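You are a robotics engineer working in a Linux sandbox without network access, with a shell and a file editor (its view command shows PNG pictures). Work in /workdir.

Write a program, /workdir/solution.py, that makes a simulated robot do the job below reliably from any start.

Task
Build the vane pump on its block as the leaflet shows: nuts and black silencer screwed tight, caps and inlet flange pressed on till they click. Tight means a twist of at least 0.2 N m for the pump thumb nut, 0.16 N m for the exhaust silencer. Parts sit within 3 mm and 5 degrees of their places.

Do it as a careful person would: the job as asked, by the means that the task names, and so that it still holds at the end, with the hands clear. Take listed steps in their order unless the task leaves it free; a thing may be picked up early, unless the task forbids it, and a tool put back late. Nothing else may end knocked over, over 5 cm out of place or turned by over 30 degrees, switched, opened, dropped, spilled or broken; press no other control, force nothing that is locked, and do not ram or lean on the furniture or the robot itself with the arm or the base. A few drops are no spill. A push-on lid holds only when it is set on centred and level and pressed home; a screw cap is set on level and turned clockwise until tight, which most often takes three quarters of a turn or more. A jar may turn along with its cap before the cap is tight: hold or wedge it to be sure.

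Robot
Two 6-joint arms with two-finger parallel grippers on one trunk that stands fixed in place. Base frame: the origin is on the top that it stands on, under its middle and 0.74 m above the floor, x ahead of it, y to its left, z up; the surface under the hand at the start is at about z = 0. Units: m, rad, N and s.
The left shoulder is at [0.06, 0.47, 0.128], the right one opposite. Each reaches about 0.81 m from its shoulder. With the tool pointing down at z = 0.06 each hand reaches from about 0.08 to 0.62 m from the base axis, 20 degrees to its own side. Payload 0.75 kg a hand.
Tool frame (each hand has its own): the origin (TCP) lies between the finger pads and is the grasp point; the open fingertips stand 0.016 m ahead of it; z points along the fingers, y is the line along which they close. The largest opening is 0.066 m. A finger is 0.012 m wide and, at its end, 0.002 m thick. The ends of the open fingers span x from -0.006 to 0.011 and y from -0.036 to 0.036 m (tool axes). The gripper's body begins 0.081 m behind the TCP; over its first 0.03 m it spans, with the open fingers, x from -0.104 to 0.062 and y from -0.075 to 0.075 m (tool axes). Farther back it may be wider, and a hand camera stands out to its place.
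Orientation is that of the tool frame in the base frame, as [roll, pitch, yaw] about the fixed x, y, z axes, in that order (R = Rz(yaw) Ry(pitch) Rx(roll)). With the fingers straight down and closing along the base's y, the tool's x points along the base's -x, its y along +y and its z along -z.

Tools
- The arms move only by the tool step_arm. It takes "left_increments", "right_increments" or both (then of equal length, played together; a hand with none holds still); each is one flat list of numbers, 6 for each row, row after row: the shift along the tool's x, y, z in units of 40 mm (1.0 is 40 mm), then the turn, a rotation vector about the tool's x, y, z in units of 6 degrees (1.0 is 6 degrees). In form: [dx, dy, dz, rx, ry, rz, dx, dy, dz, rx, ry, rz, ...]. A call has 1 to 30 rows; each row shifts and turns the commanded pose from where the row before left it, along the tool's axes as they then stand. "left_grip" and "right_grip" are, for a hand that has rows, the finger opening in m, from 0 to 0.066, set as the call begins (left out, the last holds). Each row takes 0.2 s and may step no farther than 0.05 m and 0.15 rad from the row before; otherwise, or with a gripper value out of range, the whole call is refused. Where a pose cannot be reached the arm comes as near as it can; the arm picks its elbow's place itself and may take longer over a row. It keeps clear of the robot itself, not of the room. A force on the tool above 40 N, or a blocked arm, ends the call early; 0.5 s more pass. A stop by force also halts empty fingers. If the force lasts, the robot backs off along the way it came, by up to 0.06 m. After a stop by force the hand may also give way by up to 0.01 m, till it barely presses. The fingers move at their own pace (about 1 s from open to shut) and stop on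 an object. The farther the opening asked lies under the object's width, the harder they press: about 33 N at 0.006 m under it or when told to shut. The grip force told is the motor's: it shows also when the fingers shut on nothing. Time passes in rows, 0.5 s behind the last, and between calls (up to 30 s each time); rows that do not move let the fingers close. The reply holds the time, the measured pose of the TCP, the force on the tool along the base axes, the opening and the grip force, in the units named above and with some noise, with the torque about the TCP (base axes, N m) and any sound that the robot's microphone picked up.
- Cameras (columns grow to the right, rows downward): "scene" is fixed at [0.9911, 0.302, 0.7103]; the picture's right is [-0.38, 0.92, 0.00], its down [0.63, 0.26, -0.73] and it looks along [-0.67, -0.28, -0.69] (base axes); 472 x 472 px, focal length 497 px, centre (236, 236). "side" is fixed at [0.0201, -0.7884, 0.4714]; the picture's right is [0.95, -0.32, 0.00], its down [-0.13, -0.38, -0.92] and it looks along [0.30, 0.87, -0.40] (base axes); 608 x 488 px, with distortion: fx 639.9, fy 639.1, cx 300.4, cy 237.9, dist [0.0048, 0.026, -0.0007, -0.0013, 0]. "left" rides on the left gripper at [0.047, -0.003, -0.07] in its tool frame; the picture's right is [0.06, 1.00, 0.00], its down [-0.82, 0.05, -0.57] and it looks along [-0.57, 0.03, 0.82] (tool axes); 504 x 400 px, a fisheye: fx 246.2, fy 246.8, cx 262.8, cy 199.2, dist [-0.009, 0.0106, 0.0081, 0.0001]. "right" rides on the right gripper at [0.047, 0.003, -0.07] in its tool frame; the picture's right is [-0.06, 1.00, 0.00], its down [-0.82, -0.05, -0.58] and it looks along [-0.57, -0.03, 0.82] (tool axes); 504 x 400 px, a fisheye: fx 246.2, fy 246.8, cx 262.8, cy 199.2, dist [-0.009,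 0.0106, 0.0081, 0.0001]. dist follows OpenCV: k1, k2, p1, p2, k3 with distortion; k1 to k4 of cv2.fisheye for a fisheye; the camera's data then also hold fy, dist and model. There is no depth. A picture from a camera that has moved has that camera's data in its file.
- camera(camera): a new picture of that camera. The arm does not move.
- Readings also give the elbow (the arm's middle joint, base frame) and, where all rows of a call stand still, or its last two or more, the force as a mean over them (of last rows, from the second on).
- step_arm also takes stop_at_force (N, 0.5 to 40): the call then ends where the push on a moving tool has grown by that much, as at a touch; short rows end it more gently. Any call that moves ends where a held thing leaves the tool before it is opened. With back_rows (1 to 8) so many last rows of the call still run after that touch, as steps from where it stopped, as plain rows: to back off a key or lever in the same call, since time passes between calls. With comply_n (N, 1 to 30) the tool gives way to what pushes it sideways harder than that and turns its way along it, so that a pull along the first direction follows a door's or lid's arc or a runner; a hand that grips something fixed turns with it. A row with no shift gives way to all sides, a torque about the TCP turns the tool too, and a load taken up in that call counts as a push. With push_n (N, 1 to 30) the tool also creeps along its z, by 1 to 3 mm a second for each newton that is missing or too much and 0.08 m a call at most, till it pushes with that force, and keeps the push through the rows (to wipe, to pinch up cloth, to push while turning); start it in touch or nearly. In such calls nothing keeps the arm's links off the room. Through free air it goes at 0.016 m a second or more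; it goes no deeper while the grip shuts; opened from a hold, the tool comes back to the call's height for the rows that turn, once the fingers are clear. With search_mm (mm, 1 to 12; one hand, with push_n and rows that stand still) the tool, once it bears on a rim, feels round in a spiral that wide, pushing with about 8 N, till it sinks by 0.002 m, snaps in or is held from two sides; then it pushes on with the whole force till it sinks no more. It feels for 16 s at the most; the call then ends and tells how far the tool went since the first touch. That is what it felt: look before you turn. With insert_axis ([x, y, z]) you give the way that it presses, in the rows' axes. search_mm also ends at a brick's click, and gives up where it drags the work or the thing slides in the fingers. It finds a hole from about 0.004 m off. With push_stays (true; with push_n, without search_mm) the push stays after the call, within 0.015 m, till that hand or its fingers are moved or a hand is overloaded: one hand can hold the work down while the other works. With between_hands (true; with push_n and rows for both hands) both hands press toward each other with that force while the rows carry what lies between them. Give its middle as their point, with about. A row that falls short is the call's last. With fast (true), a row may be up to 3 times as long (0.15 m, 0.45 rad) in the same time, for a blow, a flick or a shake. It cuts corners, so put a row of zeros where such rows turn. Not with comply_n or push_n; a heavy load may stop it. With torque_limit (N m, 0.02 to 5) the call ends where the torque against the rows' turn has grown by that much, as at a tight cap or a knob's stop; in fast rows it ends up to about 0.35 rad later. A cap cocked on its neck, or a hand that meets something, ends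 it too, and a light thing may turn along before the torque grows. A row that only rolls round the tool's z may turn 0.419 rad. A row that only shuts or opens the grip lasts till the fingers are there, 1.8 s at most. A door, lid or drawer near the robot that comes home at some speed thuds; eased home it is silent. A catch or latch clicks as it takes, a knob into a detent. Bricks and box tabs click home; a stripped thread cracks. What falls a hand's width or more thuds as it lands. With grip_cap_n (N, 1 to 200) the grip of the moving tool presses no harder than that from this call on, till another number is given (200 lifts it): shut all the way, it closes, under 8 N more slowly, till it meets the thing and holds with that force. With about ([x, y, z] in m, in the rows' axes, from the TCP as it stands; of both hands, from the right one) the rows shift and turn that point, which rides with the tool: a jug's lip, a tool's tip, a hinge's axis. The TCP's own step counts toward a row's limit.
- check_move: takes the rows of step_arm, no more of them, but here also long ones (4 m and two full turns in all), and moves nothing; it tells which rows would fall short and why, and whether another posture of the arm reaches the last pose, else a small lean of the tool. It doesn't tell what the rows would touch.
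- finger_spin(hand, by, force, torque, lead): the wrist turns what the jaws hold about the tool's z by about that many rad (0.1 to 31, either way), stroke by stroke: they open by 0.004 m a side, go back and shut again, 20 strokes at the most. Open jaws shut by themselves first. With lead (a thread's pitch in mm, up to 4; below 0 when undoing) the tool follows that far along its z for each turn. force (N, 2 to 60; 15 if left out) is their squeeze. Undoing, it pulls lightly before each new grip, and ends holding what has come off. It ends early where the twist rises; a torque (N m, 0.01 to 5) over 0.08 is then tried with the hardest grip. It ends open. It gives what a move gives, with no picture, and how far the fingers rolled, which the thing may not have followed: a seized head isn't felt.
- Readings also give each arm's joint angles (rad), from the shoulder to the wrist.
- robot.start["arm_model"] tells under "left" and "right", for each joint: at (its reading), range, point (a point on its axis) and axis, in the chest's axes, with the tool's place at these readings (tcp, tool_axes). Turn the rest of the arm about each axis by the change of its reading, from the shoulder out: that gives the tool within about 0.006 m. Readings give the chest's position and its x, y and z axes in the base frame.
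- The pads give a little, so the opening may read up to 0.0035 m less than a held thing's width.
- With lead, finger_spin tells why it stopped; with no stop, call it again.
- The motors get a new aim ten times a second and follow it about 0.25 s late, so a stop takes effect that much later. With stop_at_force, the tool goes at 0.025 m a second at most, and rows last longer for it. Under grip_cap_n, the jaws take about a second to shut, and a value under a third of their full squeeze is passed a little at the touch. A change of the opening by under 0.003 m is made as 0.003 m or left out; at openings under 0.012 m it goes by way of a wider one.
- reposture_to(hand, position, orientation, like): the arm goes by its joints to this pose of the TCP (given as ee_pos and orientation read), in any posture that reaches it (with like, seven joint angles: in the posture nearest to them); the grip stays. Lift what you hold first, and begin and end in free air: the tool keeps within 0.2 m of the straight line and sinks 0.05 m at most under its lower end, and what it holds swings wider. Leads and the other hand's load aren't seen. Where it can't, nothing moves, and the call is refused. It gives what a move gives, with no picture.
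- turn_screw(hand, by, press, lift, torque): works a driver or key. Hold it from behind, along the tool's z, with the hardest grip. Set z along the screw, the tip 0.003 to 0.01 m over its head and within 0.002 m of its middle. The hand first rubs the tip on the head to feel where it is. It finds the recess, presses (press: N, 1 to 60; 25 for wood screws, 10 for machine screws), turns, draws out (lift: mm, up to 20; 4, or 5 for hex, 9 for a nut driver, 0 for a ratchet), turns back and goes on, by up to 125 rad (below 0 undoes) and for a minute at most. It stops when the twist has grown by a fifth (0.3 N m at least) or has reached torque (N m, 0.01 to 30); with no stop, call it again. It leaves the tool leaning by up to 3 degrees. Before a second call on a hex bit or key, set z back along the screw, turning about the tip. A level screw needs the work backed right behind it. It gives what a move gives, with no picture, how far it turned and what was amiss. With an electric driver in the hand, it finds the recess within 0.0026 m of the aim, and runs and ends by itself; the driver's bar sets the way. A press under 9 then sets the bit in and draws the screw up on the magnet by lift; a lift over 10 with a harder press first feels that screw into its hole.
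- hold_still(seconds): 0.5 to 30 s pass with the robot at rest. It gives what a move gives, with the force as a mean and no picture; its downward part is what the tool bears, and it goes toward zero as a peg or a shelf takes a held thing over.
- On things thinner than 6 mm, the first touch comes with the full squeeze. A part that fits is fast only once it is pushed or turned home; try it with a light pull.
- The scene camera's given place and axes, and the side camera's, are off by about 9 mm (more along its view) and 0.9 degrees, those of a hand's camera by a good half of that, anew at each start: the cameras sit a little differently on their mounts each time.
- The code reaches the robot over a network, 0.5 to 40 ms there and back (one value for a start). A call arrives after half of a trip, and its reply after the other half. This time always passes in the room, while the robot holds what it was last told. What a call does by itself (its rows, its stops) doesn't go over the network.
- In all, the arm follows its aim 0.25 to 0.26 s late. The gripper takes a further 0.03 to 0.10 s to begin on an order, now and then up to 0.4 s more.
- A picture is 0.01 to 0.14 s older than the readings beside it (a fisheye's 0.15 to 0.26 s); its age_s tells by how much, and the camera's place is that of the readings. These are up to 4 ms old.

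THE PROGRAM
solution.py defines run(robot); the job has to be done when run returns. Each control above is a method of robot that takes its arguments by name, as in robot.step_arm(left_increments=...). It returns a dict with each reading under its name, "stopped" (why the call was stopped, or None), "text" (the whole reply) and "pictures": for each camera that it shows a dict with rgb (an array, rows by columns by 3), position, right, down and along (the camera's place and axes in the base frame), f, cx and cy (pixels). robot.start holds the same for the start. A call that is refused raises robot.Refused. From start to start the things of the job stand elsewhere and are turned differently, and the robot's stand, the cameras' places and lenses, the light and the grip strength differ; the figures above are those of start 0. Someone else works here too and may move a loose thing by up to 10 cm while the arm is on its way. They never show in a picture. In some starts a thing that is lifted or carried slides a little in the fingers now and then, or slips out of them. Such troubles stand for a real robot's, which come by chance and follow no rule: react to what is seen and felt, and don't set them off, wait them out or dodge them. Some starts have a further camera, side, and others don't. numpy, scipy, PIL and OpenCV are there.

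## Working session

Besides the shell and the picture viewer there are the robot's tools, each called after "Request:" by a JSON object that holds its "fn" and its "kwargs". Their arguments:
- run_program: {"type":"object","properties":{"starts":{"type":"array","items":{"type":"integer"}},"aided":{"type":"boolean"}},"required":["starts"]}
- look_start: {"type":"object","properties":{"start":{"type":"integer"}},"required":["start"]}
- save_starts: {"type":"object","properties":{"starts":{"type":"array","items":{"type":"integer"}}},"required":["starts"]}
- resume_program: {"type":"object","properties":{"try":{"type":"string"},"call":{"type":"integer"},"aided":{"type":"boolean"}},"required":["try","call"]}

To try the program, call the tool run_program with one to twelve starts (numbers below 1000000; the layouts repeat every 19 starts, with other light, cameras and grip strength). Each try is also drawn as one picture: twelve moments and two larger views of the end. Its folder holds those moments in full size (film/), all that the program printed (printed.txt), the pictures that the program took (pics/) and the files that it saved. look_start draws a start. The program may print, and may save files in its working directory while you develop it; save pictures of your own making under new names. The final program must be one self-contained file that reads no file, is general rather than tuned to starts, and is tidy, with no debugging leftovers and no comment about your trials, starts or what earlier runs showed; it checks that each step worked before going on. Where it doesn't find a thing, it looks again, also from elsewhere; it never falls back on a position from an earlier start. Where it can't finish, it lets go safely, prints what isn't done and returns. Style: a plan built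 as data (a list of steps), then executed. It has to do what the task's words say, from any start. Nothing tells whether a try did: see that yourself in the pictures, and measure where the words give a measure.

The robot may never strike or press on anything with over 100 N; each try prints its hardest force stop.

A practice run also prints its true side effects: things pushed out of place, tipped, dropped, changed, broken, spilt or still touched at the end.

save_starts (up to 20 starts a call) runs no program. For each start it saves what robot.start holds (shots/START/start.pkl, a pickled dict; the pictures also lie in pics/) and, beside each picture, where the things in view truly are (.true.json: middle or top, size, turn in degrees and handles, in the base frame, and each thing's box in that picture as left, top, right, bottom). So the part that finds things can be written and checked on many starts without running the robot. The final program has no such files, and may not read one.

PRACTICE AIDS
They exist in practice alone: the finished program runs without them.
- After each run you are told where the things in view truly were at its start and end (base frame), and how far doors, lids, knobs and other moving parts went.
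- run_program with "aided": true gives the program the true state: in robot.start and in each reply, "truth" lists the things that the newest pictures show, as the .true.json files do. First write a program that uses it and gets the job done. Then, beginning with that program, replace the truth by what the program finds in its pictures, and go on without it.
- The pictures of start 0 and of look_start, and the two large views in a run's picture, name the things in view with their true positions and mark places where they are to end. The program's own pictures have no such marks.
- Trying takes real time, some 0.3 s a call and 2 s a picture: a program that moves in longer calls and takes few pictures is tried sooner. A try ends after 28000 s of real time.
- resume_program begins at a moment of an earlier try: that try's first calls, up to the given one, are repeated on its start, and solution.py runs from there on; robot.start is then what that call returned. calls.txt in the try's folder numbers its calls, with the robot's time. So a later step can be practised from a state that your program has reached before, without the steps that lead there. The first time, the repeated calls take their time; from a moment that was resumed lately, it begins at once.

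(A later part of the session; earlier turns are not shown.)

```bash
cd /workdir; cat src/c_parts.py src/k_plan.py; cat dev/z7.py dev/dbg.py
```

```text
# ---------------------------------------------------------------- the pump (sizes in mm)

PAD_X, PAD_TOP, STUD_TOP, SHAFT_TOP = 29.2, 34.0, 113.3, 119.3
STUD_Y, SHAFT_Y, BORE_Y = 42.0, 6.0, 9.5
PORT_X, PORT_Y, PORT_FOOT = -43.0, 51.1, 32.6
RACK_X, RACK_FOOT, RACK_TOP = -120.9, 4.0, 10.6

BLOCK_SHAPE = [
    Prism(rounded(70.5, 100.7, step=2.5), 0, 5.9, "t"),
    Prism(rounded(65, 73.75, 4, step=2.5), 5.9, 26.2, "t"),
    Prism(rounded(63.6, 72.8, 4, step=2.5), 5.9, 6.9, "b"),
    Prism(rounded(28.75, 54.9, [20.6, 20.6, 7.2, 7.2], (PAD_X, 0), step=2), 26.2, PAD_TOP, "t"),
    Prism(rounded(14.15, 70, 0, (RACK_X, 0), step=2.5), 0, RACK_TOP, "t"),
    Prism(flatted(6, 4, (PAD_X, SHAFT_Y)), PAD_TOP, 116.5, "bs"),
    Prism(flatted(4.0, 2.7, (PAD_X, SHAFT_Y)), 116.5, SHAFT_TOP, "t"),
    *[prism for y in (STUD_Y, -STUD_Y) for prism in (
        Prism(circle(2.9, (PAD_X, y)), PAD_TOP, 103.5, "s"),
        Prism(circle(2.15, (PAD_X, y)), 103.5, STUD_TOP, "ts"))],
    *[prism for y, radius, top in ((PORT_Y, 6.0, 42.8), (0, 3.5, 42.8), (-PORT_Y, 3.7, 38.6)) for prism in (
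        Prism(circle(12, (PORT_X, y)), 26.2, PORT_FOOT, "t"),
        Prism(circle(radius, (PORT_X, y)), PORT_FOOT, top))]]


def plate_shape(height, bore, bore_y):
    holes = [circle(3.85, (0, STUD_Y)), circle(3.85, (0, -STUD_Y)), circle(bore, (0, bore_y))]
    outline = rounded(28, 54, [20.4, 20.4, 6.4, 6.4])
    return [Prism(outline, 0, height), *[Prism(hole, 0, height, "th") for hole in holes]]


def rotor_shape(height):
    slots = [rounded(8, 2.38, 0, (x, 0), step=1) for x in (15.65, -15.65)]
    holes = [flatted(6.45, 4.35), *[slot[np.abs(slot[:, 0]) < 18.1 * MM] for slot in slots]]
    return [Prism(circle(18.5), 0, height), *[Prism(hole, 0, height, "th") for hole in holes]]


class Grip:
    """Where the pads close on a part: on this width, this high up, with the hand at one of these yaws,
    and this far `aside` of the point `at`. An `endwise` grip closes on the part's two ends, and
    a `hooked` one has a finger in the part's bore. The hand's camera goes by these `edges` of the
    held part, or else by those of its shape."""

    def __init__(self, width, height, sides=(0,), aside=0, at=(0, 0), endwise=False, hooked=False, edges=None):
        self.width, self.aside, self.middle = width * MM, aside * MM, np.r_[at, height] * MM
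        self.sides, self.endwise, self.hooked, self.edges = sides, endwise, hooked, edges
        self.openings = [min(max(self.width + spare, 0.013), FULL_GAP) for spare in (0.013, 0.008, 0.005)]


class Kind:
    """A kind of thing; its frame lies in the middle of its foot. Of a part: `period` is the turn after
    which it looks the same (0 if round), `tint` the least and most of its redness, blueness and lightness
    against the table, `rests` the ways it can lie (turns about x and y in degrees, the likeliest first)
    and `leans` the ways it may lean on other things. It is built in with the first of its `grips`;
    its `spares` only serve to get it out of a tight spot."""

    def __init__(self, name, shape, period=0, tint=None, rests=(), grips=(), spares=(), leans=()):
        self.name, self.shape, self.solid = name, shape, Solid(shape)
        self.period, self.tint, self.grips, self.height = period, tint, grips, self.solid.high[2]
        self.spares = [*spares, Grip(self.height / MM, self.height / MM / 2, endwise=True)]
        self.top = [Prism(prism.outline, prism.z1 / MM, prism.z1 / MM, "t") for prism in shape
                    if isinstance(prism, Prism) and prism.z1 > self.height - 0.003]
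        self.rests, self.leans = ([self.rest(turn_x(x * DEG) @ turn_y(y * DEG)) for x, y in turns]
                                  for turns in (rests, leans))

    def rest(self, R):
        centred = R @ shift(z=-self.height / 2)
        return shift(z=-lowest(self.solid, centred)) @ centred


def plate(name, height, held_at, bore, bore_y, tint):
    spares = [Grip(56, height, ACROSS, at=(0, y)) for y in (0, 22, -22)]
    if bore > 15:
        spares += [Grip(28.5 - bore, height - 3, ACROSS, at=(side * (28 + bore) / 2, bore_y), hooked=True)
                   for side in (1, -1)]
    leans = [(0, 25), (0, -25), (15, 0), (-15, 0), (0, 55), (0, -55), (0, 90)]
    grips = [Grip(56, held_at, ACROSS)]
    return Kind(name, plate_shape(height, bore, bore_y), 2 * np.pi, tint, FLAT, grips, spares, leans)


def vane(name, height, held_at, tint):
    outline = rounded(6.5, 2, step=1)
    ends = [Wire((x, -1.5, z), (x, 1.5, z), 4, weight=3) for x in (6.5, -6.5) for z in (0, height)]
    edges = [Prism(outline, 0, height, weight=0.3), *ends]
    grips = [Grip(4, held_at, aside=1.5, edges=edges), Grip(13, 0.58 * height, (90,))]
    spares = [Grip(13, 3, (90,)), Grip(13, height - 3, (90,)), *[Grip(4, z, edges=edges) for z in (3, height / 2)]]
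    return Kind(name, [Prism(outline, 0, height)], np.pi, tint, FALLEN, grips, spares)


def cap(name, radius, height, bore, tint):
    hole = Prism(circle(bore), 0, 9, "bh")
    chamfered = [Prism(circle(radius + 0.2), 0, height - 1.2), hole,
                 Prism(circle(radius - 1.25), height - 1.2, height + 0.9, "t")]
    grips = [Grip(2 * radius + 1.2, height - 7, edges=chamfered)]
    return Kind(name, [Prism(circle(radius), 0, height), hole], 0, tint, ANYHOW, grips)


GREY = ((-0.07, -0.1, -1.0), (0.07, 0.08, 0.6))
BLACK = ((-0.1, -0.1, -2.0), (0.1, 0.1, -0.2))
BRASS = ((0.0, -1.3, -1.2), (0.26, -0.1, 0.5))
BLUE = ((-0.5, 0.08, -0.8), (-0.04, 0.6, 0.3))
ORANGE = ((0.17, -1.1, -0.9), (0.6, -0.15, 0.3))
BROWN = ((0.1, -1.1, -1.5), (0.7, -0.08, 0.2))
RED = ((0.2, -0.14, -1.2), (1.2, 0.14, 0.2))
FLAT, ROLLING, ANYHOW = [(0, 0)], [(0, 0), (0, 90)], [(0, 0), (0, 90), (0, 180)]
FALLEN = [(90, 0), (0, 90), (0, 0)]
ALL_ROUND, ACROSS = range(0, 180, 15), (90, 270)

TALL_ROTOR = Kind("tall rotor", rotor_shape(30), np.pi, GREY, ROLLING, [Grip(37, 14, ALL_ROUND)])
SHORT_ROTOR = Kind("short rotor", rotor_shape(20), np.pi, GREY, ROLLING, [Grip(37, 10, ALL_ROUND)])
TALL_STATOR = plate("tall stator", 30, 16, 22.3, BORE_Y, GREY)
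SHORT_STATOR = plate("short stator", 20, 11, 22.3, BORE_Y, GREY)
DIVIDING_PLATE = plate("dividing plate", 10, 7.5, 7, SHAFT_Y, BRASS)
END_PLATE = plate("end plate", 12, 8, 7, SHAFT_Y, BLUE)
BROWN_VANE, BLACK_VANE = vane("brown vane", 29, 26.5, BROWN), vane("black vane", 19, 17.5, BLACK)
NUT = Kind("pump thumb nut", [Prism(circle(12.5), 8.2, 18), Prism(circle(7), 0, 8.2, "bs"),
                              Prism(circle(4), 0, 18, "tbh")], 0, BRASS, ANYHOW + [(0, 56.1)], [Grip(25.5, 11)])
SILENCER = Kind("exhaust silencer", [Prism(circle(15.9), 9, 36), Prism(circle(10.6), 0, 9, "bs"),
                                     Prism(circle(12.9), 36, 40, "t"), Prism(circle(5.2), 0, 9, "bh")],
                0, BLACK, [(0, 90), (0, 0), (0, 180)], [Grip(32, 28)])
SHAFT_CAP, BALLAST_CAP = cap("shaft cap", 10.4, 17, 6.5, ORANGE), cap("ballast cap", 9.4, 18, 4, RED)
FLANGE = Kind("inlet flange", [Prism(circle(14.6), 27, 30, "t"), Prism(circle(14.6), 27, 27, "b"),
                               Prism(circle(10.2), 0, 27, "bs"), Prism(circle(7.4), 0, 30, "tbh")],
              0, GREY, [(0, 0), (0, 80.5), (0, 180), (0, 90)], [Grip(30, 28), Grip(21, 11)])
ROTORS = [TALL_ROTOR, SHORT_ROTOR]
SCATTERED = [TALL_STATOR, SHORT_STATOR, DIVIDING_PLATE, END_PLATE, *ROTORS, SILENCER, FLANGE, NUT, NUT,
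             SHAFT_CAP, BALLAST_CAP]
RACKED = [(BROWN_VANE, 54), (BROWN_VANE, 18), (BLACK_VANE, -18), (BLACK_VANE, -54)]


# ---------------------------------------------------------------- what else is in the way (mm)

def box(x, y, z):
    return np.array([(a, b, c) for a in x for b in y for c in z], float)


BLOCK = Kind("block", BLOCK_SHAPE)
LEAFLET = Kind("leaflet", [
    Wire((0, -213, 0), (0, 213, 0), 60), Wire((133, -213, 241), (133, 213, 241), 60),
    *[Wire((0, y, 0), (147, y, 266), 48) for y in (213, -213)],
    Lump(np.r_[box((1, 200), (-212, 212), (0,)), box((148, 155), (-212, 212), (266,))])])
BACK_WALL = Kind("back wall", [Lump(box((428, 460), (-750, 750), (0, 140)))])
GREASE_BOX = Kind("grease box", [Lump(box((312, 390), (-605, -442), (0, 60)))])
TRUNK = Kind("trunk", [Prism(circle(51, step=4), 0, 65), Prism(circle(38, step=4), 65, 135),
                       Lump(np.r_[box((-25, 25), (-25, 25), (135,)), box((-150, 0), (-25, 25), (400,))])])
ARM_FOOT = Kind("arm's foot", [Prism(circle(104, step=6), 0, 25), Prism(circle(80, step=6), 25, 200)])


# ---------------------------------------------------------------- the hand (tool frame, mm)

DOWN = turn_y(np.pi)
MOUNTS = {"left": pose((0.047, -0.003, -0.0692), (-0.4900, -0.4622, 1.4605)),
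          "right": pose((0.0475, 0.003, -0.0705), (-0.4688, -0.4988, 1.5755))}
FINGER_EDGES = [((7.2, 0, 16), (-0.6, 0, 16), 8), ((-2.2, 0.2, 14), (-23.3, 6.1, -44), 48),
                ((8.6, 2.8, 14), (13.8, 14.3, -12), 24), ((13.8, 14.3, -12), (17.35, 22.3, -30), 24)]
FINGER_CORNERS = [
    np.r_[box((-1.6, 8.2), (0, 2), (16,)), box((-11.6, 13.8), (2.8, 14.3), (-12,)),
          box((-20.5, 19), (5.3, 25), (-37,)), box((-26.5, 19), (7, 27), (-52,)), box((-24, 19), (7.5, 27), (-60,))],
    np.r_[box((19,), (6, 25), (-38,)), box((26.5,), (6, 25.5), (-46.5,)), box((28,), (7, 26.5), (-53,)),
          box((-18, 24), (7.5, 27), (-59,)), box((-18, 20), (8, 27), (-80,))]]
BODY = [Lump(corners) for corners in (
    box((-35, 30), (-80, 80), (-120, -74)), box((-111, -30), (-33, 33), (-140, -76)),
    box((20, 66), (-16, 16), (-90, -57)), box((-40, 40), (-40, 40), (-230, -115)))]


def finger_edges(gap):
    apart = np.array([0, gap / MM / 2, 0])
    return [Wire((a + apart) * (1, side, 1), (b + apart) * (1, side, 1), count)
            for a, b, count in FINGER_EDGES for side in (1, -1)]


@lru_cache(None)
def fingers(gap_mm):
    return [Lump((corners + (0, gap_mm / 2, 0)) * (1, side, 1)) for corners in FINGER_CORNERS for side in (1, -1)]


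@lru_cache(None)
def hand(gap_mm):
    return Solid(fingers(gap_mm) + BODY)


# ---------------------------------------------------------------- the plan (mm, degrees, N, N m)

class Step:
    """Build a part in by an action. Its foot ends at `place` in the frame of the `host`, and first meets
    something at the height `entry`. The hand lowers it to `drop` above its place, at a slant of `steepest`
    at most. A screwed part is tight at `torque`, and is turned with the grip force `squeeze`."""

    def __init__(self, action, kind, place, entry, host=None, drop=0, steepest=40, torque=None, squeeze=200):
        self.action, self.kind, self.host, self.steepest = action, kind, host, steepest
        self.place, self.entry, self.drop = shift(*np.multiply(place, MM)), entry * MM, drop * MM
        self.torque, self.squeeze = torque, squeeze

    def __str__(self):
        return f"{self.action.__name__} the {self.kind.name}"


PLAN = [
    Step(Builder.stack, TALL_ROTOR, (PAD_X, SHAFT_Y, 34), SHAFT_TOP),
    Step(Builder.stack, TALL_STATOR, (PAD_X, 0, 34), SHAFT_TOP),
    Step(Builder.slot, BROWN_VANE, (14.6, 0, 0), 64, TALL_ROTOR, drop=11.5, steepest=20),
    Step(Builder.slot, BROWN_VANE, (-14.6, 0, 0), 64, TALL_ROTOR, drop=11.5, steepest=20),
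    Step(Builder.stack, DIVIDING_PLATE, (PAD_X, 0, 64), SHAFT_TOP),
    Step(Builder.stack, SHORT_ROTOR, (PAD_X, SHAFT_Y, 74), SHAFT_TOP),
    Step(Builder.stack, SHORT_STATOR, (PAD_X, 0, 74), SHAFT_TOP),
    Step(Builder.slot, BLACK_VANE, (14.6, 0, 0), 94, SHORT_ROTOR, drop=10.5, steepest=20),
    Step(Builder.slot, BLACK_VANE, (-14.6, 0, 0), 94, SHORT_ROTOR, drop=10.5, steepest=20),
    Step(Builder.stack, END_PLATE, (PAD_X, 0, 94), SHAFT_TOP),
    Step(Builder.screw, NUT, (PAD_X, -STUD_Y, 106.3), STUD_TOP, drop=7, steepest=10, torque=0.2),
    Step(Builder.screw, NUT, (PAD_X, STUD_Y, 106.3), STUD_TOP, drop=7, steepest=10, torque=0.2),
    Step(Builder.screw, SILENCER, (PORT_X, -PORT_Y, 31.7), 37, drop=5.3, steepest=10, torque=0.16, squeeze=24),
    Step(Builder.press, SHAFT_CAP, (PAD_X, SHAFT_Y, 109), SHAFT_TOP, drop=5, steepest=20),
    Step(Builder.press, BALLAST_CAP, (PORT_X, 0, 31.7), 42.8, drop=5, steepest=20),
    Step(Builder.press, FLANGE, (PORT_X, PORT_Y, 31.7), 42.8, drop=5, steepest=20),
]


def run(robot):
    robot=ROBOT[0]=Counting(robot) #DEV
    builder, left = Builder(robot), list(PLAN)
    try:
        builder.survey()
        while left:
            checkpoint(builder,robot); trace('=====',len(PLAN)-len(left),left[0],robot.t) #DEV
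            builder.carry_out(left[0])
            del left[0]
    except (Trouble, robot.Refused) as trouble:
        print(f"Stopped: {trouble}")
    builder.finish()
    print("Not done: " + "; ".join(map(str, left)) if left else "The pump is built.")

def run(robot):
    robot=ROBOT[0]=Counting(robot)
    RUN,N,K=[('047_start256',190,3),('047_start257',404,8),('047_start255',455,8)][CASE]
    F=restore(robot,RUN,N); step=PLAN[K]
    for a in F.arms: a.read(robot.start)
    F.carry_out(step); print(true_yaws())
CASE=0


import pickle,time,os
np.set_printoptions(precision=2,suppress=True,linewidth=170)
SC=np.array([1000,1000,1000,57.3,57.3,57.3])
COUNT=[0]
def overlay(view,items,scale=2):
    im=cv2.resize(view.rgb[:,:,::-1],None,fx=scale,fy=scale,interpolation=cv2.INTER_CUBIC)
    for k,(shape,T) in enumerate(items):
        pts,tg,piece,w,seen=visible_edges(shape,apply(inv(T),view.T[:3,3]))
        P=apply(T,pts[seen]); P=P[view.sees(P)]
        for u in (view.project(P)+0.5)*scale-0.5: cv2.circle(im,(int(u[0]*16),int(u[1]*16)),8,[(0,0,255),(0,255,0),(255,0,255),(255,255,0)][k%4],-1,cv2.LINE_AA,4)
    return im
def note(tag,view,items=()):
    COUNT[0]+=1; os.makedirs('o',exist_ok=True)
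    cv2.imwrite(f'o/{COUNT[0]:03d}_{tag.replace(" ","_")}.jpg',overlay(view,items),[1,88])
    pickle.dump((view.rgb,view.T,view.screens,[T for _,T in items]),open(f'o/{COUNT[0]:03d}.pkl','wb'))
    return COUNT[0]
class Counting:
    def __init__(s,robot): s.r=robot; s.n=0; s.t=0; s.truth=None; s.start=robot.start; s.Refused=robot.Refused
    def __getattr__(s,name):
        if name.startswith('__'): raise AttributeError(name)
        f=getattr(s.r,name)
        def call(*a,**k):
            s.n+=1; r=f(*a,**k); s.t=r.get('time_s',s.t); s.truth=r.get('truth') or s.truth
            extra={key:v for key,v in r.items() if not key.startswith(('left_','right_','chest')) and 'joints allow' not in key and key not in ('taken','text','truth','pictures','time_s','stopped','every row is in reach','arm_model','stops so far')}
            if extra or r.get('stopped'): trace('REPLY',name,r.get('stopped'),str(extra)[:600])
            with open('replies.txt','a') as o: print(s.n,name,{a:b for a,b in k.items() if 'incr' not in a},' | '.join(l for l in r['text'].split('\n') if not l.startswith(('left_','right_','chest','time_s')) and 'joints allow' not in l)[:900],file=o)
            return r
        return call
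def upgrade(F):
    F.__class__=Builder
    old,F.bench.built=F.bench.built,[]
    for p in old: F.bench.build_in(p)
    return F
class Keep(pickle.Pickler):
    def persistent_id(s,o):
        if isinstance(o,Counting): return ('robot',)
        if isinstance(o,type) and globals().get(o.__name__) is o: return ('global',o.__name__)
        if isinstance(o,Kind):
            for k,v in globals().items():
                if v is o: return ('global',k)
def checkpoint(state,robot):
    os.makedirs('ck',exist_ok=True); Keep(open(f'ck/{robot.n}.pkl','wb')).dump(state); trace('CHECKPOINT')
def restore(robot,run,n):
    import glob
    class Load(pickle.Unpickler):
        def persistent_load(s,p): return robot if p[0]=='robot' else globals()[p[1]]
    robot.n=n
    return Load(open(glob.glob(f'/workdir/runs/{run}*/ck/{n}.pkl')[0],'rb')).load()
ROBOT=[None]
def trace(*a):
    with open('trace.txt','a') as f: print(f'[{ROBOT[0].n if ROBOT[0] else 0}]',*[str(x).replace('np.float64','').replace('array','') for x in a],file=f)
WIGGLE=[]
def true_yaws():
    return [(t['name'][:7],t.get('yaw'),t.get('tilt')) for t in (ROBOT[0].truth or []) if ('rotor' in t['name'] or 'vane' in t['name'] or 'block' in t['name']) and t.get('centre',[0,0,1])[2]>0.03 ]
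```

```bash
cd /workdir; cat src/d_arm.py src/j_fasten.py
```

```text
# ---------------------------------------------------------------- the arms

SHOULDER = np.array([0.06, 0.47, 0.128])
UPPER_ARM, ELBOW_OFFSET, FOREARM, HAND = 0.3, 0.05955, 0.3, 0.1998
LOWEST = np.array([-2.2, -1.7, 0.45, -2.0, 0.25, -3.0])
HIGHEST = np.array([2.9, 1.15, 2.95, 2.0, 2.15, 3.0])
ROW = np.r_[[0.04] * 3, [6 * DEG] * 3]


class Trouble(Exception):
    """Something went wrong that a new attempt may mend."""


class Moved(Trouble):
    """A part isn't where it was when the grasp was planned."""


class Chain:
    """The six joints of one arm, as drawn."""

    def __init__(self, side):
        self.sign = -1 if side == "left" else 1
        self.shoulder = SHOULDER * [1, -self.sign, 1]

    def links(self, q):
        """The tool's pose, and a point on each joint's axis with that axis."""
        s = self.sign
        waist = about_z(s * q[0])
        upper = waist @ about_y(q[1])
        fore = upper @ about_y(q[2])
        rolled = fore @ about_z(s * q[3])
        T = np.eye(4)
        T[:3, :3] = rolled @ about_y(q[4]) @ about_z(s * q[5])
        elbow = self.shoulder + upper @ [ELBOW_OFFSET, 0, UPPER_ARM]
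        wrist = elbow + fore[:, 2] * FOREARM
        T[:3, 3] = wrist + T[:3, 2] * HAND
        points = np.array([self.shoulder, self.shoulder, elbow, wrist, wrist, wrist])
        return T, points, np.array([(0, 0, s), waist[:, 1], waist[:, 1], s * fore[:, 2], rolled[:, 1], s * T[:3, 2]])

    def tool(self, q):
        return self.links(q)[0]

    def screws(self, q):
        """The twist of each joint about the base's origin, as columns."""
        _, points, axes = self.links(q)
        return np.c_[np.cross(points, axes), axes].T

    def joints(self, T):
        """The joint angles for a pose of the tool (stretched out if it lies too far)."""
        wrist = T[:3, 3] - T[:3, 2] * HAND - self.shoulder
        azimuth, radius = np.arctan2(wrist[1], wrist[0]), np.hypot(wrist[0], wrist[1])
        upper, slant = np.hypot(ELBOW_OFFSET, UPPER_ARM), np.arctan2(ELBOW_OFFSET, UPPER_ARM)
        bend = np.arccos(np.clip((wrist @ wrist - upper ** 2 - FOREARM ** 2) / (2 * upper * FOREARM), -1, 1))
        lean = np.arctan2(radius, wrist[2]) - np.arctan2(FOREARM * np.sin(bend), upper + FOREARM * np.cos(bend))
        M = (about_z(azimuth) @ about_y(lean + bend)).T @ T[:3, :3]
        return np.array([self.sign * azimuth, lean - slant, bend + slant, self.sign * np.arctan2(M[1, 2], M[0, 2]),
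                         np.arccos(np.clip(M[2, 2], -1, 1)), self.sign * np.arctan2(M[2, 1], -M[2, 0])])

    @staticmethod
    def levers(q):
        """How far the wrist stands out from the shoulder and from the elbow."""
        fore = FOREARM * np.sin(q[1] + q[2])
        return np.array([UPPER_ARM * np.sin(q[1]) + ELBOW_OFFSET * np.cos(q[1]) + fore, fore])


class Arm:
    """One arm. Joint angles are those that the motors read; poses are true ones, by way of
    `errors`: six joint offsets, two link flexes, the base's twist and the fingers' twist."""
    ERROR_SPREAD = np.r_[[0.015] * 3, [0.05] * 3, [0.015] * 2, [0.002] * 3, [0.004] * 3, [0.0003] * 3, [0.003] * 3]
    PLAY = np.array([0.0007, 0.0008, 0.001, 0.0015, 0.0015, 0.002])
    FLEX = np.array([0.0015, 0.002, 0.002, 0.007, 0.005, 0.012])

    def __init__(self, robot, side):
        self.robot, self.side, self.chain = robot, side, Chain(side)
        self.errors = np.zeros(20)
        self.mount = MOUNTS[side]
        self.held, self.stopped, self.sounds = None, None, ""
        self.read(robot.start)
        self.aim, self.drive, self.sag = self.q, np.zeros(6), np.zeros(6)

    def listen(self, reply):
        self.sounds += str(reply.get("heard", ""))
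        return reply

    def read(self, reply):
        T = np.eye(4)
        T[:3, :3] = Rotation.from_euler("xyz", reply[self.side + "_orientation"]).as_matrix()
        T[:3, 3] = reply[self.side + "_ee_pos"]
        self.q = self.chain.joints(T)
        self.gap, self.squeeze = reply[self.side + "_finger_gap"], reply[self.side + "_finger_force"]
        self.torque = T[:3, 2] @ reply[self.side + "_torque"]
        self.posture = list(reply[self.side + "_joint angles"])
        self.force = np.array(reply[self.side + "_ft_force"]) #DEV
        return self.listen(reply)

    # Between readings and true poses

    def offsets(self, q):
        return self.errors[:6] + np.r_[0, self.errors[6:8] * self.chain.levers(q), 0, 0, 0]

    def frames(self):
        return pose(self.errors[8:11], self.errors[11:14]), pose(self.errors[14:17], self.errors[17:20])

    def tool(self, q=None):
        q = self.q if q is None else q
        base, tips = self.frames()
        return base @ self.chain.tool(q + self.offsets(q)) @ tips

    def joints(self, T):
        base, tips = self.frames()
        true = self.chain.joints(inv(base) @ T @ inv(tips))
        return true - self.offsets(true - self.offsets(true))

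    def reaches(self, T):
        q = self.joints(T)
        return (q > LOWEST).all() and (q < HIGHEST).all()

    def error_rates(self, q):
        """How each of the errors moves the hand, as twists about the base's origin."""
        screws = self.chain.screws(q + self.offsets(q))
        return np.c_[screws, screws[:, 1:3] * self.chain.levers(q), np.eye(6), adjoint(self.tool(q))]

    # Moving against the joints' friction

    def friction(self, q):
        return np.array([3.0, 6 + 32 * self.chain.levers(q)[0], 9.5, 3.5, 4.5, 3.5]) * 0.001

    def command(self, q, drive):
        """The aim that holds the joints at q, each one about to slip the way of its drive (-1 to 1)."""
        weight = np.array([0, 63 * self.chain.levers(q)[0] - 6, 7, -1, 0.5, 0]) * 0.001
        return q - weight - self.sag + drive * self.friction(q)

    def rows(self, aims, stride, turn):
        rows, q, T = [], self.aim, self.chain.tool(self.aim)
        for aim in aims:
            step = twist(inv(T) @ self.chain.tool(aim))
            count = int(max(norm(step[:3]) / stride, norm(step[3:]) / turn, np.abs(aim - q).max() / turn)) + 1
            for share in np.arange(1, count + 1) / count:
                between = q + (aim - q) * share
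                T, before = self.chain.tool(between), T
                rows.append((twist(inv(before) @ T) / ROW, between))
            q = aim
        return rows

    def send(self, aims, grip=None, stride=0.042, turn=0.13, **options):
        """Step through these aims. Tells whether the arm went all the way."""
        rows = self.rows(aims, stride, turn)
        if turn > 0.14:
            options["fast"] = True
        if grip is not None:
            options[self.side + "_grip"] = float(np.clip(grip, 0, FULL_GAP))
        for first in range(0, len(rows), 30):
            batch = rows[first:first + 30]
            options[self.side + "_increments"] = [float(x) for row, _ in batch for x in row]
            reply = self.read(self.robot.step_arm(**options))
            self.stopped = reply["stopped"] or ("out of reach" if "out of reach" in reply["text"] else None)
            if self.stopped:
                trace('STOP',self.stopped[:90],self.force,self.q) #DEV
                self.restart()
                return False
            self.aim = batch[-1][1]
        return True

    def allows(self, path):
        """Whether the robot would follow these joint angles without meeting its own body."""
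        end = self.tool(path[-1])
        leeway = [self.joints(shift(x, y, -0.01) @ end) for x in (-0.006, 0.006) for y in (-0.006, 0.006)]
        aims = [self.command(q, 0) for q in path[::-len(path) // 24][::-1] + leeway]
        poses = [self.chain.tool(q) for q in (self.aim, *aims)]
        rows = [twist(inv(a) @ b) / ROW for a, b in zip(poses, poses[1:])]
        return "body" not in self.robot.check_move(**{self.side + "_increments": np.ravel(rows).tolist()})["text"]

    def follow(self, path, relax=True, **options):
        """Move along these joint angles, taking up the friction before each joint turns back."""
        aims, q, drive = [], self.q, self.drive
        for goal in path:
            turned = np.clip(drive + (goal - q) / 0.002, -1, 1)
            if np.abs(turned - drive).max() > 0.5:
                aims.append(self.command(q, turned))
            aims.append(self.command(goal, turned))
            q, drive = goal, turned
        if relax:
            aims += [aims[-1]] * 3 + [self.command(q, 0)]
        start = self.q
        if not self.send(aims, **options):
            return False
        self.drive = np.zeros(6) if relax else drive
        self.sag += 0.3 * relax * np.clip(self.q - q, -0.01, 0.01) * (np.abs(q - start) > 0.01)
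        return True

    def line(self, T, step=0.012):
        """Joint angles along the straight way from the tool's pose to T."""
        start = self.tool()
        way = twist(inv(start) @ T)
        count = int(max(norm(way[:3]) / step, norm(way[3:]) / 0.1)) + 1
        shares = np.arange(1, count + 1) / count
        return [self.joints(start @ pose(way[:3] * share, way[3:] * share)) for share in shares]

    def grip(self, gap, **options):
        """Set the fingers' opening (0 to squeeze), and wait for them."""
        for _ in range(3):
            self.send([self.aim] * 2, grip=gap, **options)
            if abs(self.gap - gap) < 0.003 if gap else self.squeeze > 10:
                break

    def relax(self):
        """Stop pushing on whatever the tool touches."""
        self.drive = np.zeros(6)
        self.send([self.command(self.q, 0)])

    def restart(self):
        """Give the arm a known aim that holds it where it is; after a stop the robot has set its own."""
        aim, self.aim, self.drive = self.command(self.q, 0), self.q, np.zeros(6)
        T = self.chain.tool(aim)
        with suppress(self.robot.Refused):
            self.read(self.robot.reposture_to(hand=self.side, position=T[:3, 3].tolist(), like=self.posture,
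                                              orientation=Rotation.from_matrix(T[:3, :3]).as_euler("xyz").tolist()))
            self.aim = aim

    def part(self):
        """The pose of the part in the hand; `held` has it in the tool's frame."""
        return self.tool() @ self.held.T

    def grips(self):
        width = self.held.grip.width
        return max(width - 0.006, 0.0012) < self.gap < width + 0.003 and "left the tool" not in str(self.stopped)

    def check_grip(self):
        if self.held and not self.grips():
            raise Trouble(f"the {self.held.kind.name} isn't between the fingers")

    def clicked(self):
        """Whether a catch was heard to take, and not to come free since."""
        return max(self.sounds.rfind("snap"), self.sounds.rfind("click")) > self.sounds.rfind("pop")

    def picture(self):
        return self.listen(self.robot.camera(camera=self.side))["pictures"][self.side]

    def view(self, picture, q=None):
        tool = self.tool(q)
        view = View(picture, tool @ self.mount)
        view.screens = bodies(fingers(round(self.gap / MM)), tool)
        return view

    def find_mount(self, pictures):
        """Where the camera sits on the hand, from the fingers' edges in pictures with this opening."""
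        views, shape = [View(p, MOUNTS[self.side]) for p in pictures], finger_edges(self.gap)
        spread = [0.005] * 3 + [0.006] * 3
        starts = [np.eye(4)] + [pose(sign * 0.006 * axis) for axis in np.eye(3) for sign in (1, -1)]
        fit = max((fit_shape(views, shape, np.eye(4), spread, (20, 12, 6, 3, 2), start) for start in starts),
                  key=lambda fit: fit.support)
        self.mount = inv(fit.T) @ MOUNTS[self.side]


class Calibration:
    """The block's place and the arms' errors, solved from pictures of the block."""

    def __init__(self, arms, block):
        self.arms, self.block = arms, block
        self.covariance = None

    def solve(self, sightings, rounds=4):
        prior = np.r_[Arm.ERROR_SPREAD, Arm.ERROR_SPREAD, 0.1, 0.1, 0.5] ** -2.0
        floor = np.diag(np.r_[[0.2 * MM] * 3, [0.08 * DEG] * 3] ** 2)
        for _ in range(rounds):
            information = np.diag(prior)
            pull = -prior * np.r_[self.arms[0].errors, self.arms[1].errors, 0, 0, 0]
            to_block = adjoint(inv(self.block))
            for arm, q, view, fit in sightings:
                miss = twist(inv(self.block) @ arm.tool(q) @ arm.mount @ inv(view.T) @ fit.T)
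                own = to_block @ arm.error_rates(q)
                weight = np.linalg.inv(2 * fit.covariance + floor + (own[:, :6] * Arm.PLAY ** 2) @ own[:, :6].T)
                weight /= 1 + miss @ weight @ miss / 12
                rates = np.zeros((6, 43))
                rates[:, 20 * self.arms.index(arm):][:, :20] = own
                rates[[0, 1, 5], [40, 41, 42]] = -1
                information += rates.T @ weight @ rates
                pull -= rates.T @ weight @ miss
            self.covariance = np.linalg.inv(information)
            step = self.covariance @ pull
            for index, arm in enumerate(self.arms):
                arm.errors = arm.errors + step[20 * index:][:20]
            self.block = self.block @ shift(*step[40:42]) @ turn_z(step[42])

    def doubt(self, arm, q):
        """The covariance of the block's pose as this arm's camera should see it from these joint angles."""
        own = adjoint(inv(self.block)) @ arm.error_rates(q)
        rates = np.zeros((6, 43))
        rates[:, 20 * self.arms.index(arm):][:, :20] = own
        rates[[0, 1, 5], [40, 41, 42]] = -1
        return (2 * rates @ self.covariance @ rates.T + (own[:, :6] * Arm.FLEX ** 2) @ own[:, :6].T
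                + np.diag(np.r_[[0.5 * MM] * 3, [0.1 * DEG] * 3] ** 2))


class Builder(Fitter):
    """Screws and presses parts on, and carries out the steps of the plan."""
    NOTCH = 7.5 * DEG
    WRIST_FRICTION = 0.07

    def arc(self, arm, kind, tool, axis, but=None):
        """The ends of the turn about the axis, a quarter at most, that the hand has room and reach for."""
        def possible(notches):
            T = swung(tool, axis, notches * self.NOTCH)
            return (strain(arm, T) < 2 and arm.joints(T)[2] > min(arm.joints(tool)[2] - 0.1, 0.8)
                    and self.router.room(T, kind.grips[0].openings[0], but) > 0.003)

        free = set(filter(possible, range(-20, 21)))
        spans = [(first, len(list(takewhile(free.__contains__, range(first - 1, first - 13, -1))))) for first in free]
        first, span = max(spans, key=lambda pair: pair[1] - 0.2 * abs(pair[0] - pair[1] / 2), default=(0, 0))
        return first * self.NOTCH, (first - span) * self.NOTCH

    def swing(self, arm, tool, axis, to, **options):
        """Turn the hand about the axis to this angle, the faster the less the wrist has to go round."""
        turn = np.clip(0.0045 / (0.0033 + HAND * np.sin(slant(tool))), 0.07, 0.25)
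        now = yaw_of(arm.tool() @ inv(tool))
        angles = np.linspace(now, to, int(abs(to - now) / (0.9 * turn)) + 2)[1:]
        arm.follow([arm.joints(swung(tool, axis, angle)) for angle in angles], turn=turn, **options)

    def start_thread(self, step):
        """Set the part on its thread and turn it till it stays down under a light pull."""
        leg, place = self.fetch(step)
        arm = leg.arm
        end = self.bench.block.T @ place
        first, last = self.arc(arm, step.kind, end @ inv(arm.held.T), end[:3, 3])
        trace('arc',first/DEG,last/DEG) #DEV
        for nudge in NUDGES[:8]:
            aim = shift(*nudge) @ place
            end = self.insert(arm, step, swung(aim, aim[:3, 3], first)) @ aim
            self.swing(arm, raised(end, -0.005) @ inv(arm.held.T), end[:3, 3], last, relax=False)
            arm.follow(arm.line(raised(arm.tool(), 0.008), 0.003), relax=False)
            height = (inv(self.sight(arm)) @ arm.part())[2, 3]
            trace('pulled',round((height-step.entry)*1000,1),arm.force) #DEV
            if height < step.entry + 0.0025:
                self.release(leg, step)
                return
        raise Trouble(f"the {step.kind.name} doesn't catch on its thread")

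    def stroke(self, arm, step, tool, axis, first, last):
        """Grip the part and turn it from the first angle to the last. Gives the torque it resists with."""
        self.swing(arm, tool, axis, first)
        self.settle(arm, swung(tool, axis, first), 0.002, 2)
        arm.grip(0, grip_cap_n=step.squeeze)
        trace('shut',arm.gap,arm.squeeze,(arm.tool()-swung(tool,axis,first))[:3,3]*1000) #DEV
        torque, grip = 0, step.kind.grips[0]
        if arm.gap > grip.width - 0.004:
            self.swing(arm, raised(tool, -0.003), axis, last, relax=False)
            torque = -arm.torque if arm.gap > grip.width - 0.004 else 0
            trace('turned',round(-arm.torque,3),arm.force,arm.gap,(arm.tool()-swung(tool,axis,last))[:3,3]*1000) #DEV
            arm.relax()
        arm.grip(grip.openings[0], grip_cap_n=200)
        return torque

    def tighten(self, step, part):
        """Turn the part, stroke by stroke, till it is down and has twice resisted with the step's torque. As the
        pads slip over the knurls the torque rises and falls, so the last strokes end at different angles."""
        place = self.place(step)
        seat = self.bench.block.T @ place
        options = [(arm, grasp, *self.arc(arm, step.kind, grasp.tool, seat[:3, 3], part))
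                   for (arm, _), grasp in self.router.options(part, seat, step.kind.grips, step.steepest).items()]
        if not options:
            raise Trouble(f"no hand can turn the {step.kind.name}")
        arm, grasp, first, last = min(options, key=lambda way: way[1].cost + 1 / (0.01 + way[2] - way[3]))
        trace('tighten',arm.side,round(slant(grasp.tool)/DEG),first/DEG,last/DEG) #DEV
        self.travel(arm, in_reach(arm, raised(swung(grasp.tool, seat[:3, 3], first), 0.035)), grasp.grip.openings[0])
        heights, firm = [], 0
        while firm < 2 and (len(heights) < 4 or heights[-1] < heights[-4] - 0.0005):
            view, block = self.block_view(arm, part)
            fit = self.locate(view, Thing(step.kind, at_height(seat, part.T[2, 3])), 0.0006)
            trace('height',round(fit.score,2),round(fit.share,2),twist(inv(seat)@fit.T)*SC,note('height',fit.seen,[(fit.shape,fit.T)])) #DEV
            part.T = fit.T if fit.score > 0.4 else part.T
            heights.append(part.T[2, 3] - seat[2, 3])
            end = raised(block @ place, heights[-1])
            tool = end @ inv(seat) @ grasp.tool
            if len(heights) == 1:
                self.move(arm, swung(tool, end[:3, 3], first), 0.006)
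            for short in range(4):
                if firm < 2:
                    stop = last + short * self.NOTCH * (heights[-1] < 0.002) * (first - last > 0.7)
                    firm += self.stroke(arm, step, tool, end[:3, 3], first, stop) > step.torque + self.WRIST_FRICTION
        self.withdraw(arm)
        part.T = (self.inspect(arm, step) or part).T
        return firm == 2

    def screw(self, step):
        """Start the part on its thread, run it down and tighten it."""
        if not self.on_place(step, step.drop + 0.003):
            self.start_thread(step)
        part = self.on_place(step, step.drop + 0.003)
        if not part or not self.tighten(step, part):
            raise Trouble(f"the {step.kind.name} doesn't get tight")
        self.accept(step)

    def press(self, step):
        """Set the part on, and push on its top with the fingertips, a little harder each time, till it clicks."""
        leg, place = self.fetch(step)
        arm, arm.sounds = leg.arm, ""
        end = self.insert(arm, step, place) @ raised(place, -step.drop)
        tool = end @ inv(arm.held.T)
        self.let_go(arm, leg.give.gap)
        arm.grip(leg.give.grip.width - 0.011)
        tool = tips_on(apply(end, (0, 0, step.kind.height)), tool)
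        self.settle(arm, raised(tool, step.drop + 0.004), 0.001, 2)
        for depth in np.arange(0, 0.021, 0.004):
            if arm.clicked() or not arm.follow(arm.line(raised(tool, -depth), 0.003), relax=False):
                break
            trace('pressed',depth,arm.sounds,arm.force,(arm.tool()-tool)[:3,3]*1000) #DEV
        arm.relax()
        self.withdraw(arm)
        arm.grip(FULL_GAP)
        self.look_after(arm, step)
        if not arm.clicked():
            raise Trouble(f"the {step.kind.name} didn't click")
        self.accept(step, step.drop + 0.003)

    def recover(self, step):
        """After trouble: have both hands empty and in free air, and know where the part is."""
        self.router.barred = [bar for bar in self.router.barred if bar[-1] < np.inf]
        for arm in self.arms:
            if arm.held and arm.grips():
                self.shelve(arm)
            elif arm.held:
                lost, near, arm.held = arm.held, arm.part()[:3, 3], None
                arm.grip(lost.grip.openings[1])
                self.rise(arm)
                seat = self.bench.block.T @ self.place(step)
                if lost.kind is step.kind and norm((near - seat[:3, 3])[:2]) < 0.03:
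                    self.look_after(arm, step)
                else:
                    self.seek(lost.kind, near)
            self.rise(arm)

    def carry_out(self, step, attempts=6):
        for attempt in range(attempts):
            try:
                if attempt:
                    self.recover(step)
                return step.action(self, step)
            except (Trouble, self.robot.Refused) as trouble:
                print(f"{step}: {trouble}")
                trace('TROUBLE',trouble) #DEV
        raise Trouble(f"{step} failed {attempts} times")

    def finish(self):
        """Leave nothing in the hands, and take them clear of the work."""
        for arm in self.arms:
            with suppress(Trouble, self.robot.Refused):
                if arm.held and arm.grips():
                    self.shelve(arm)
            with suppress(Trouble, self.robot.Refused):
                self.park(arm)
```

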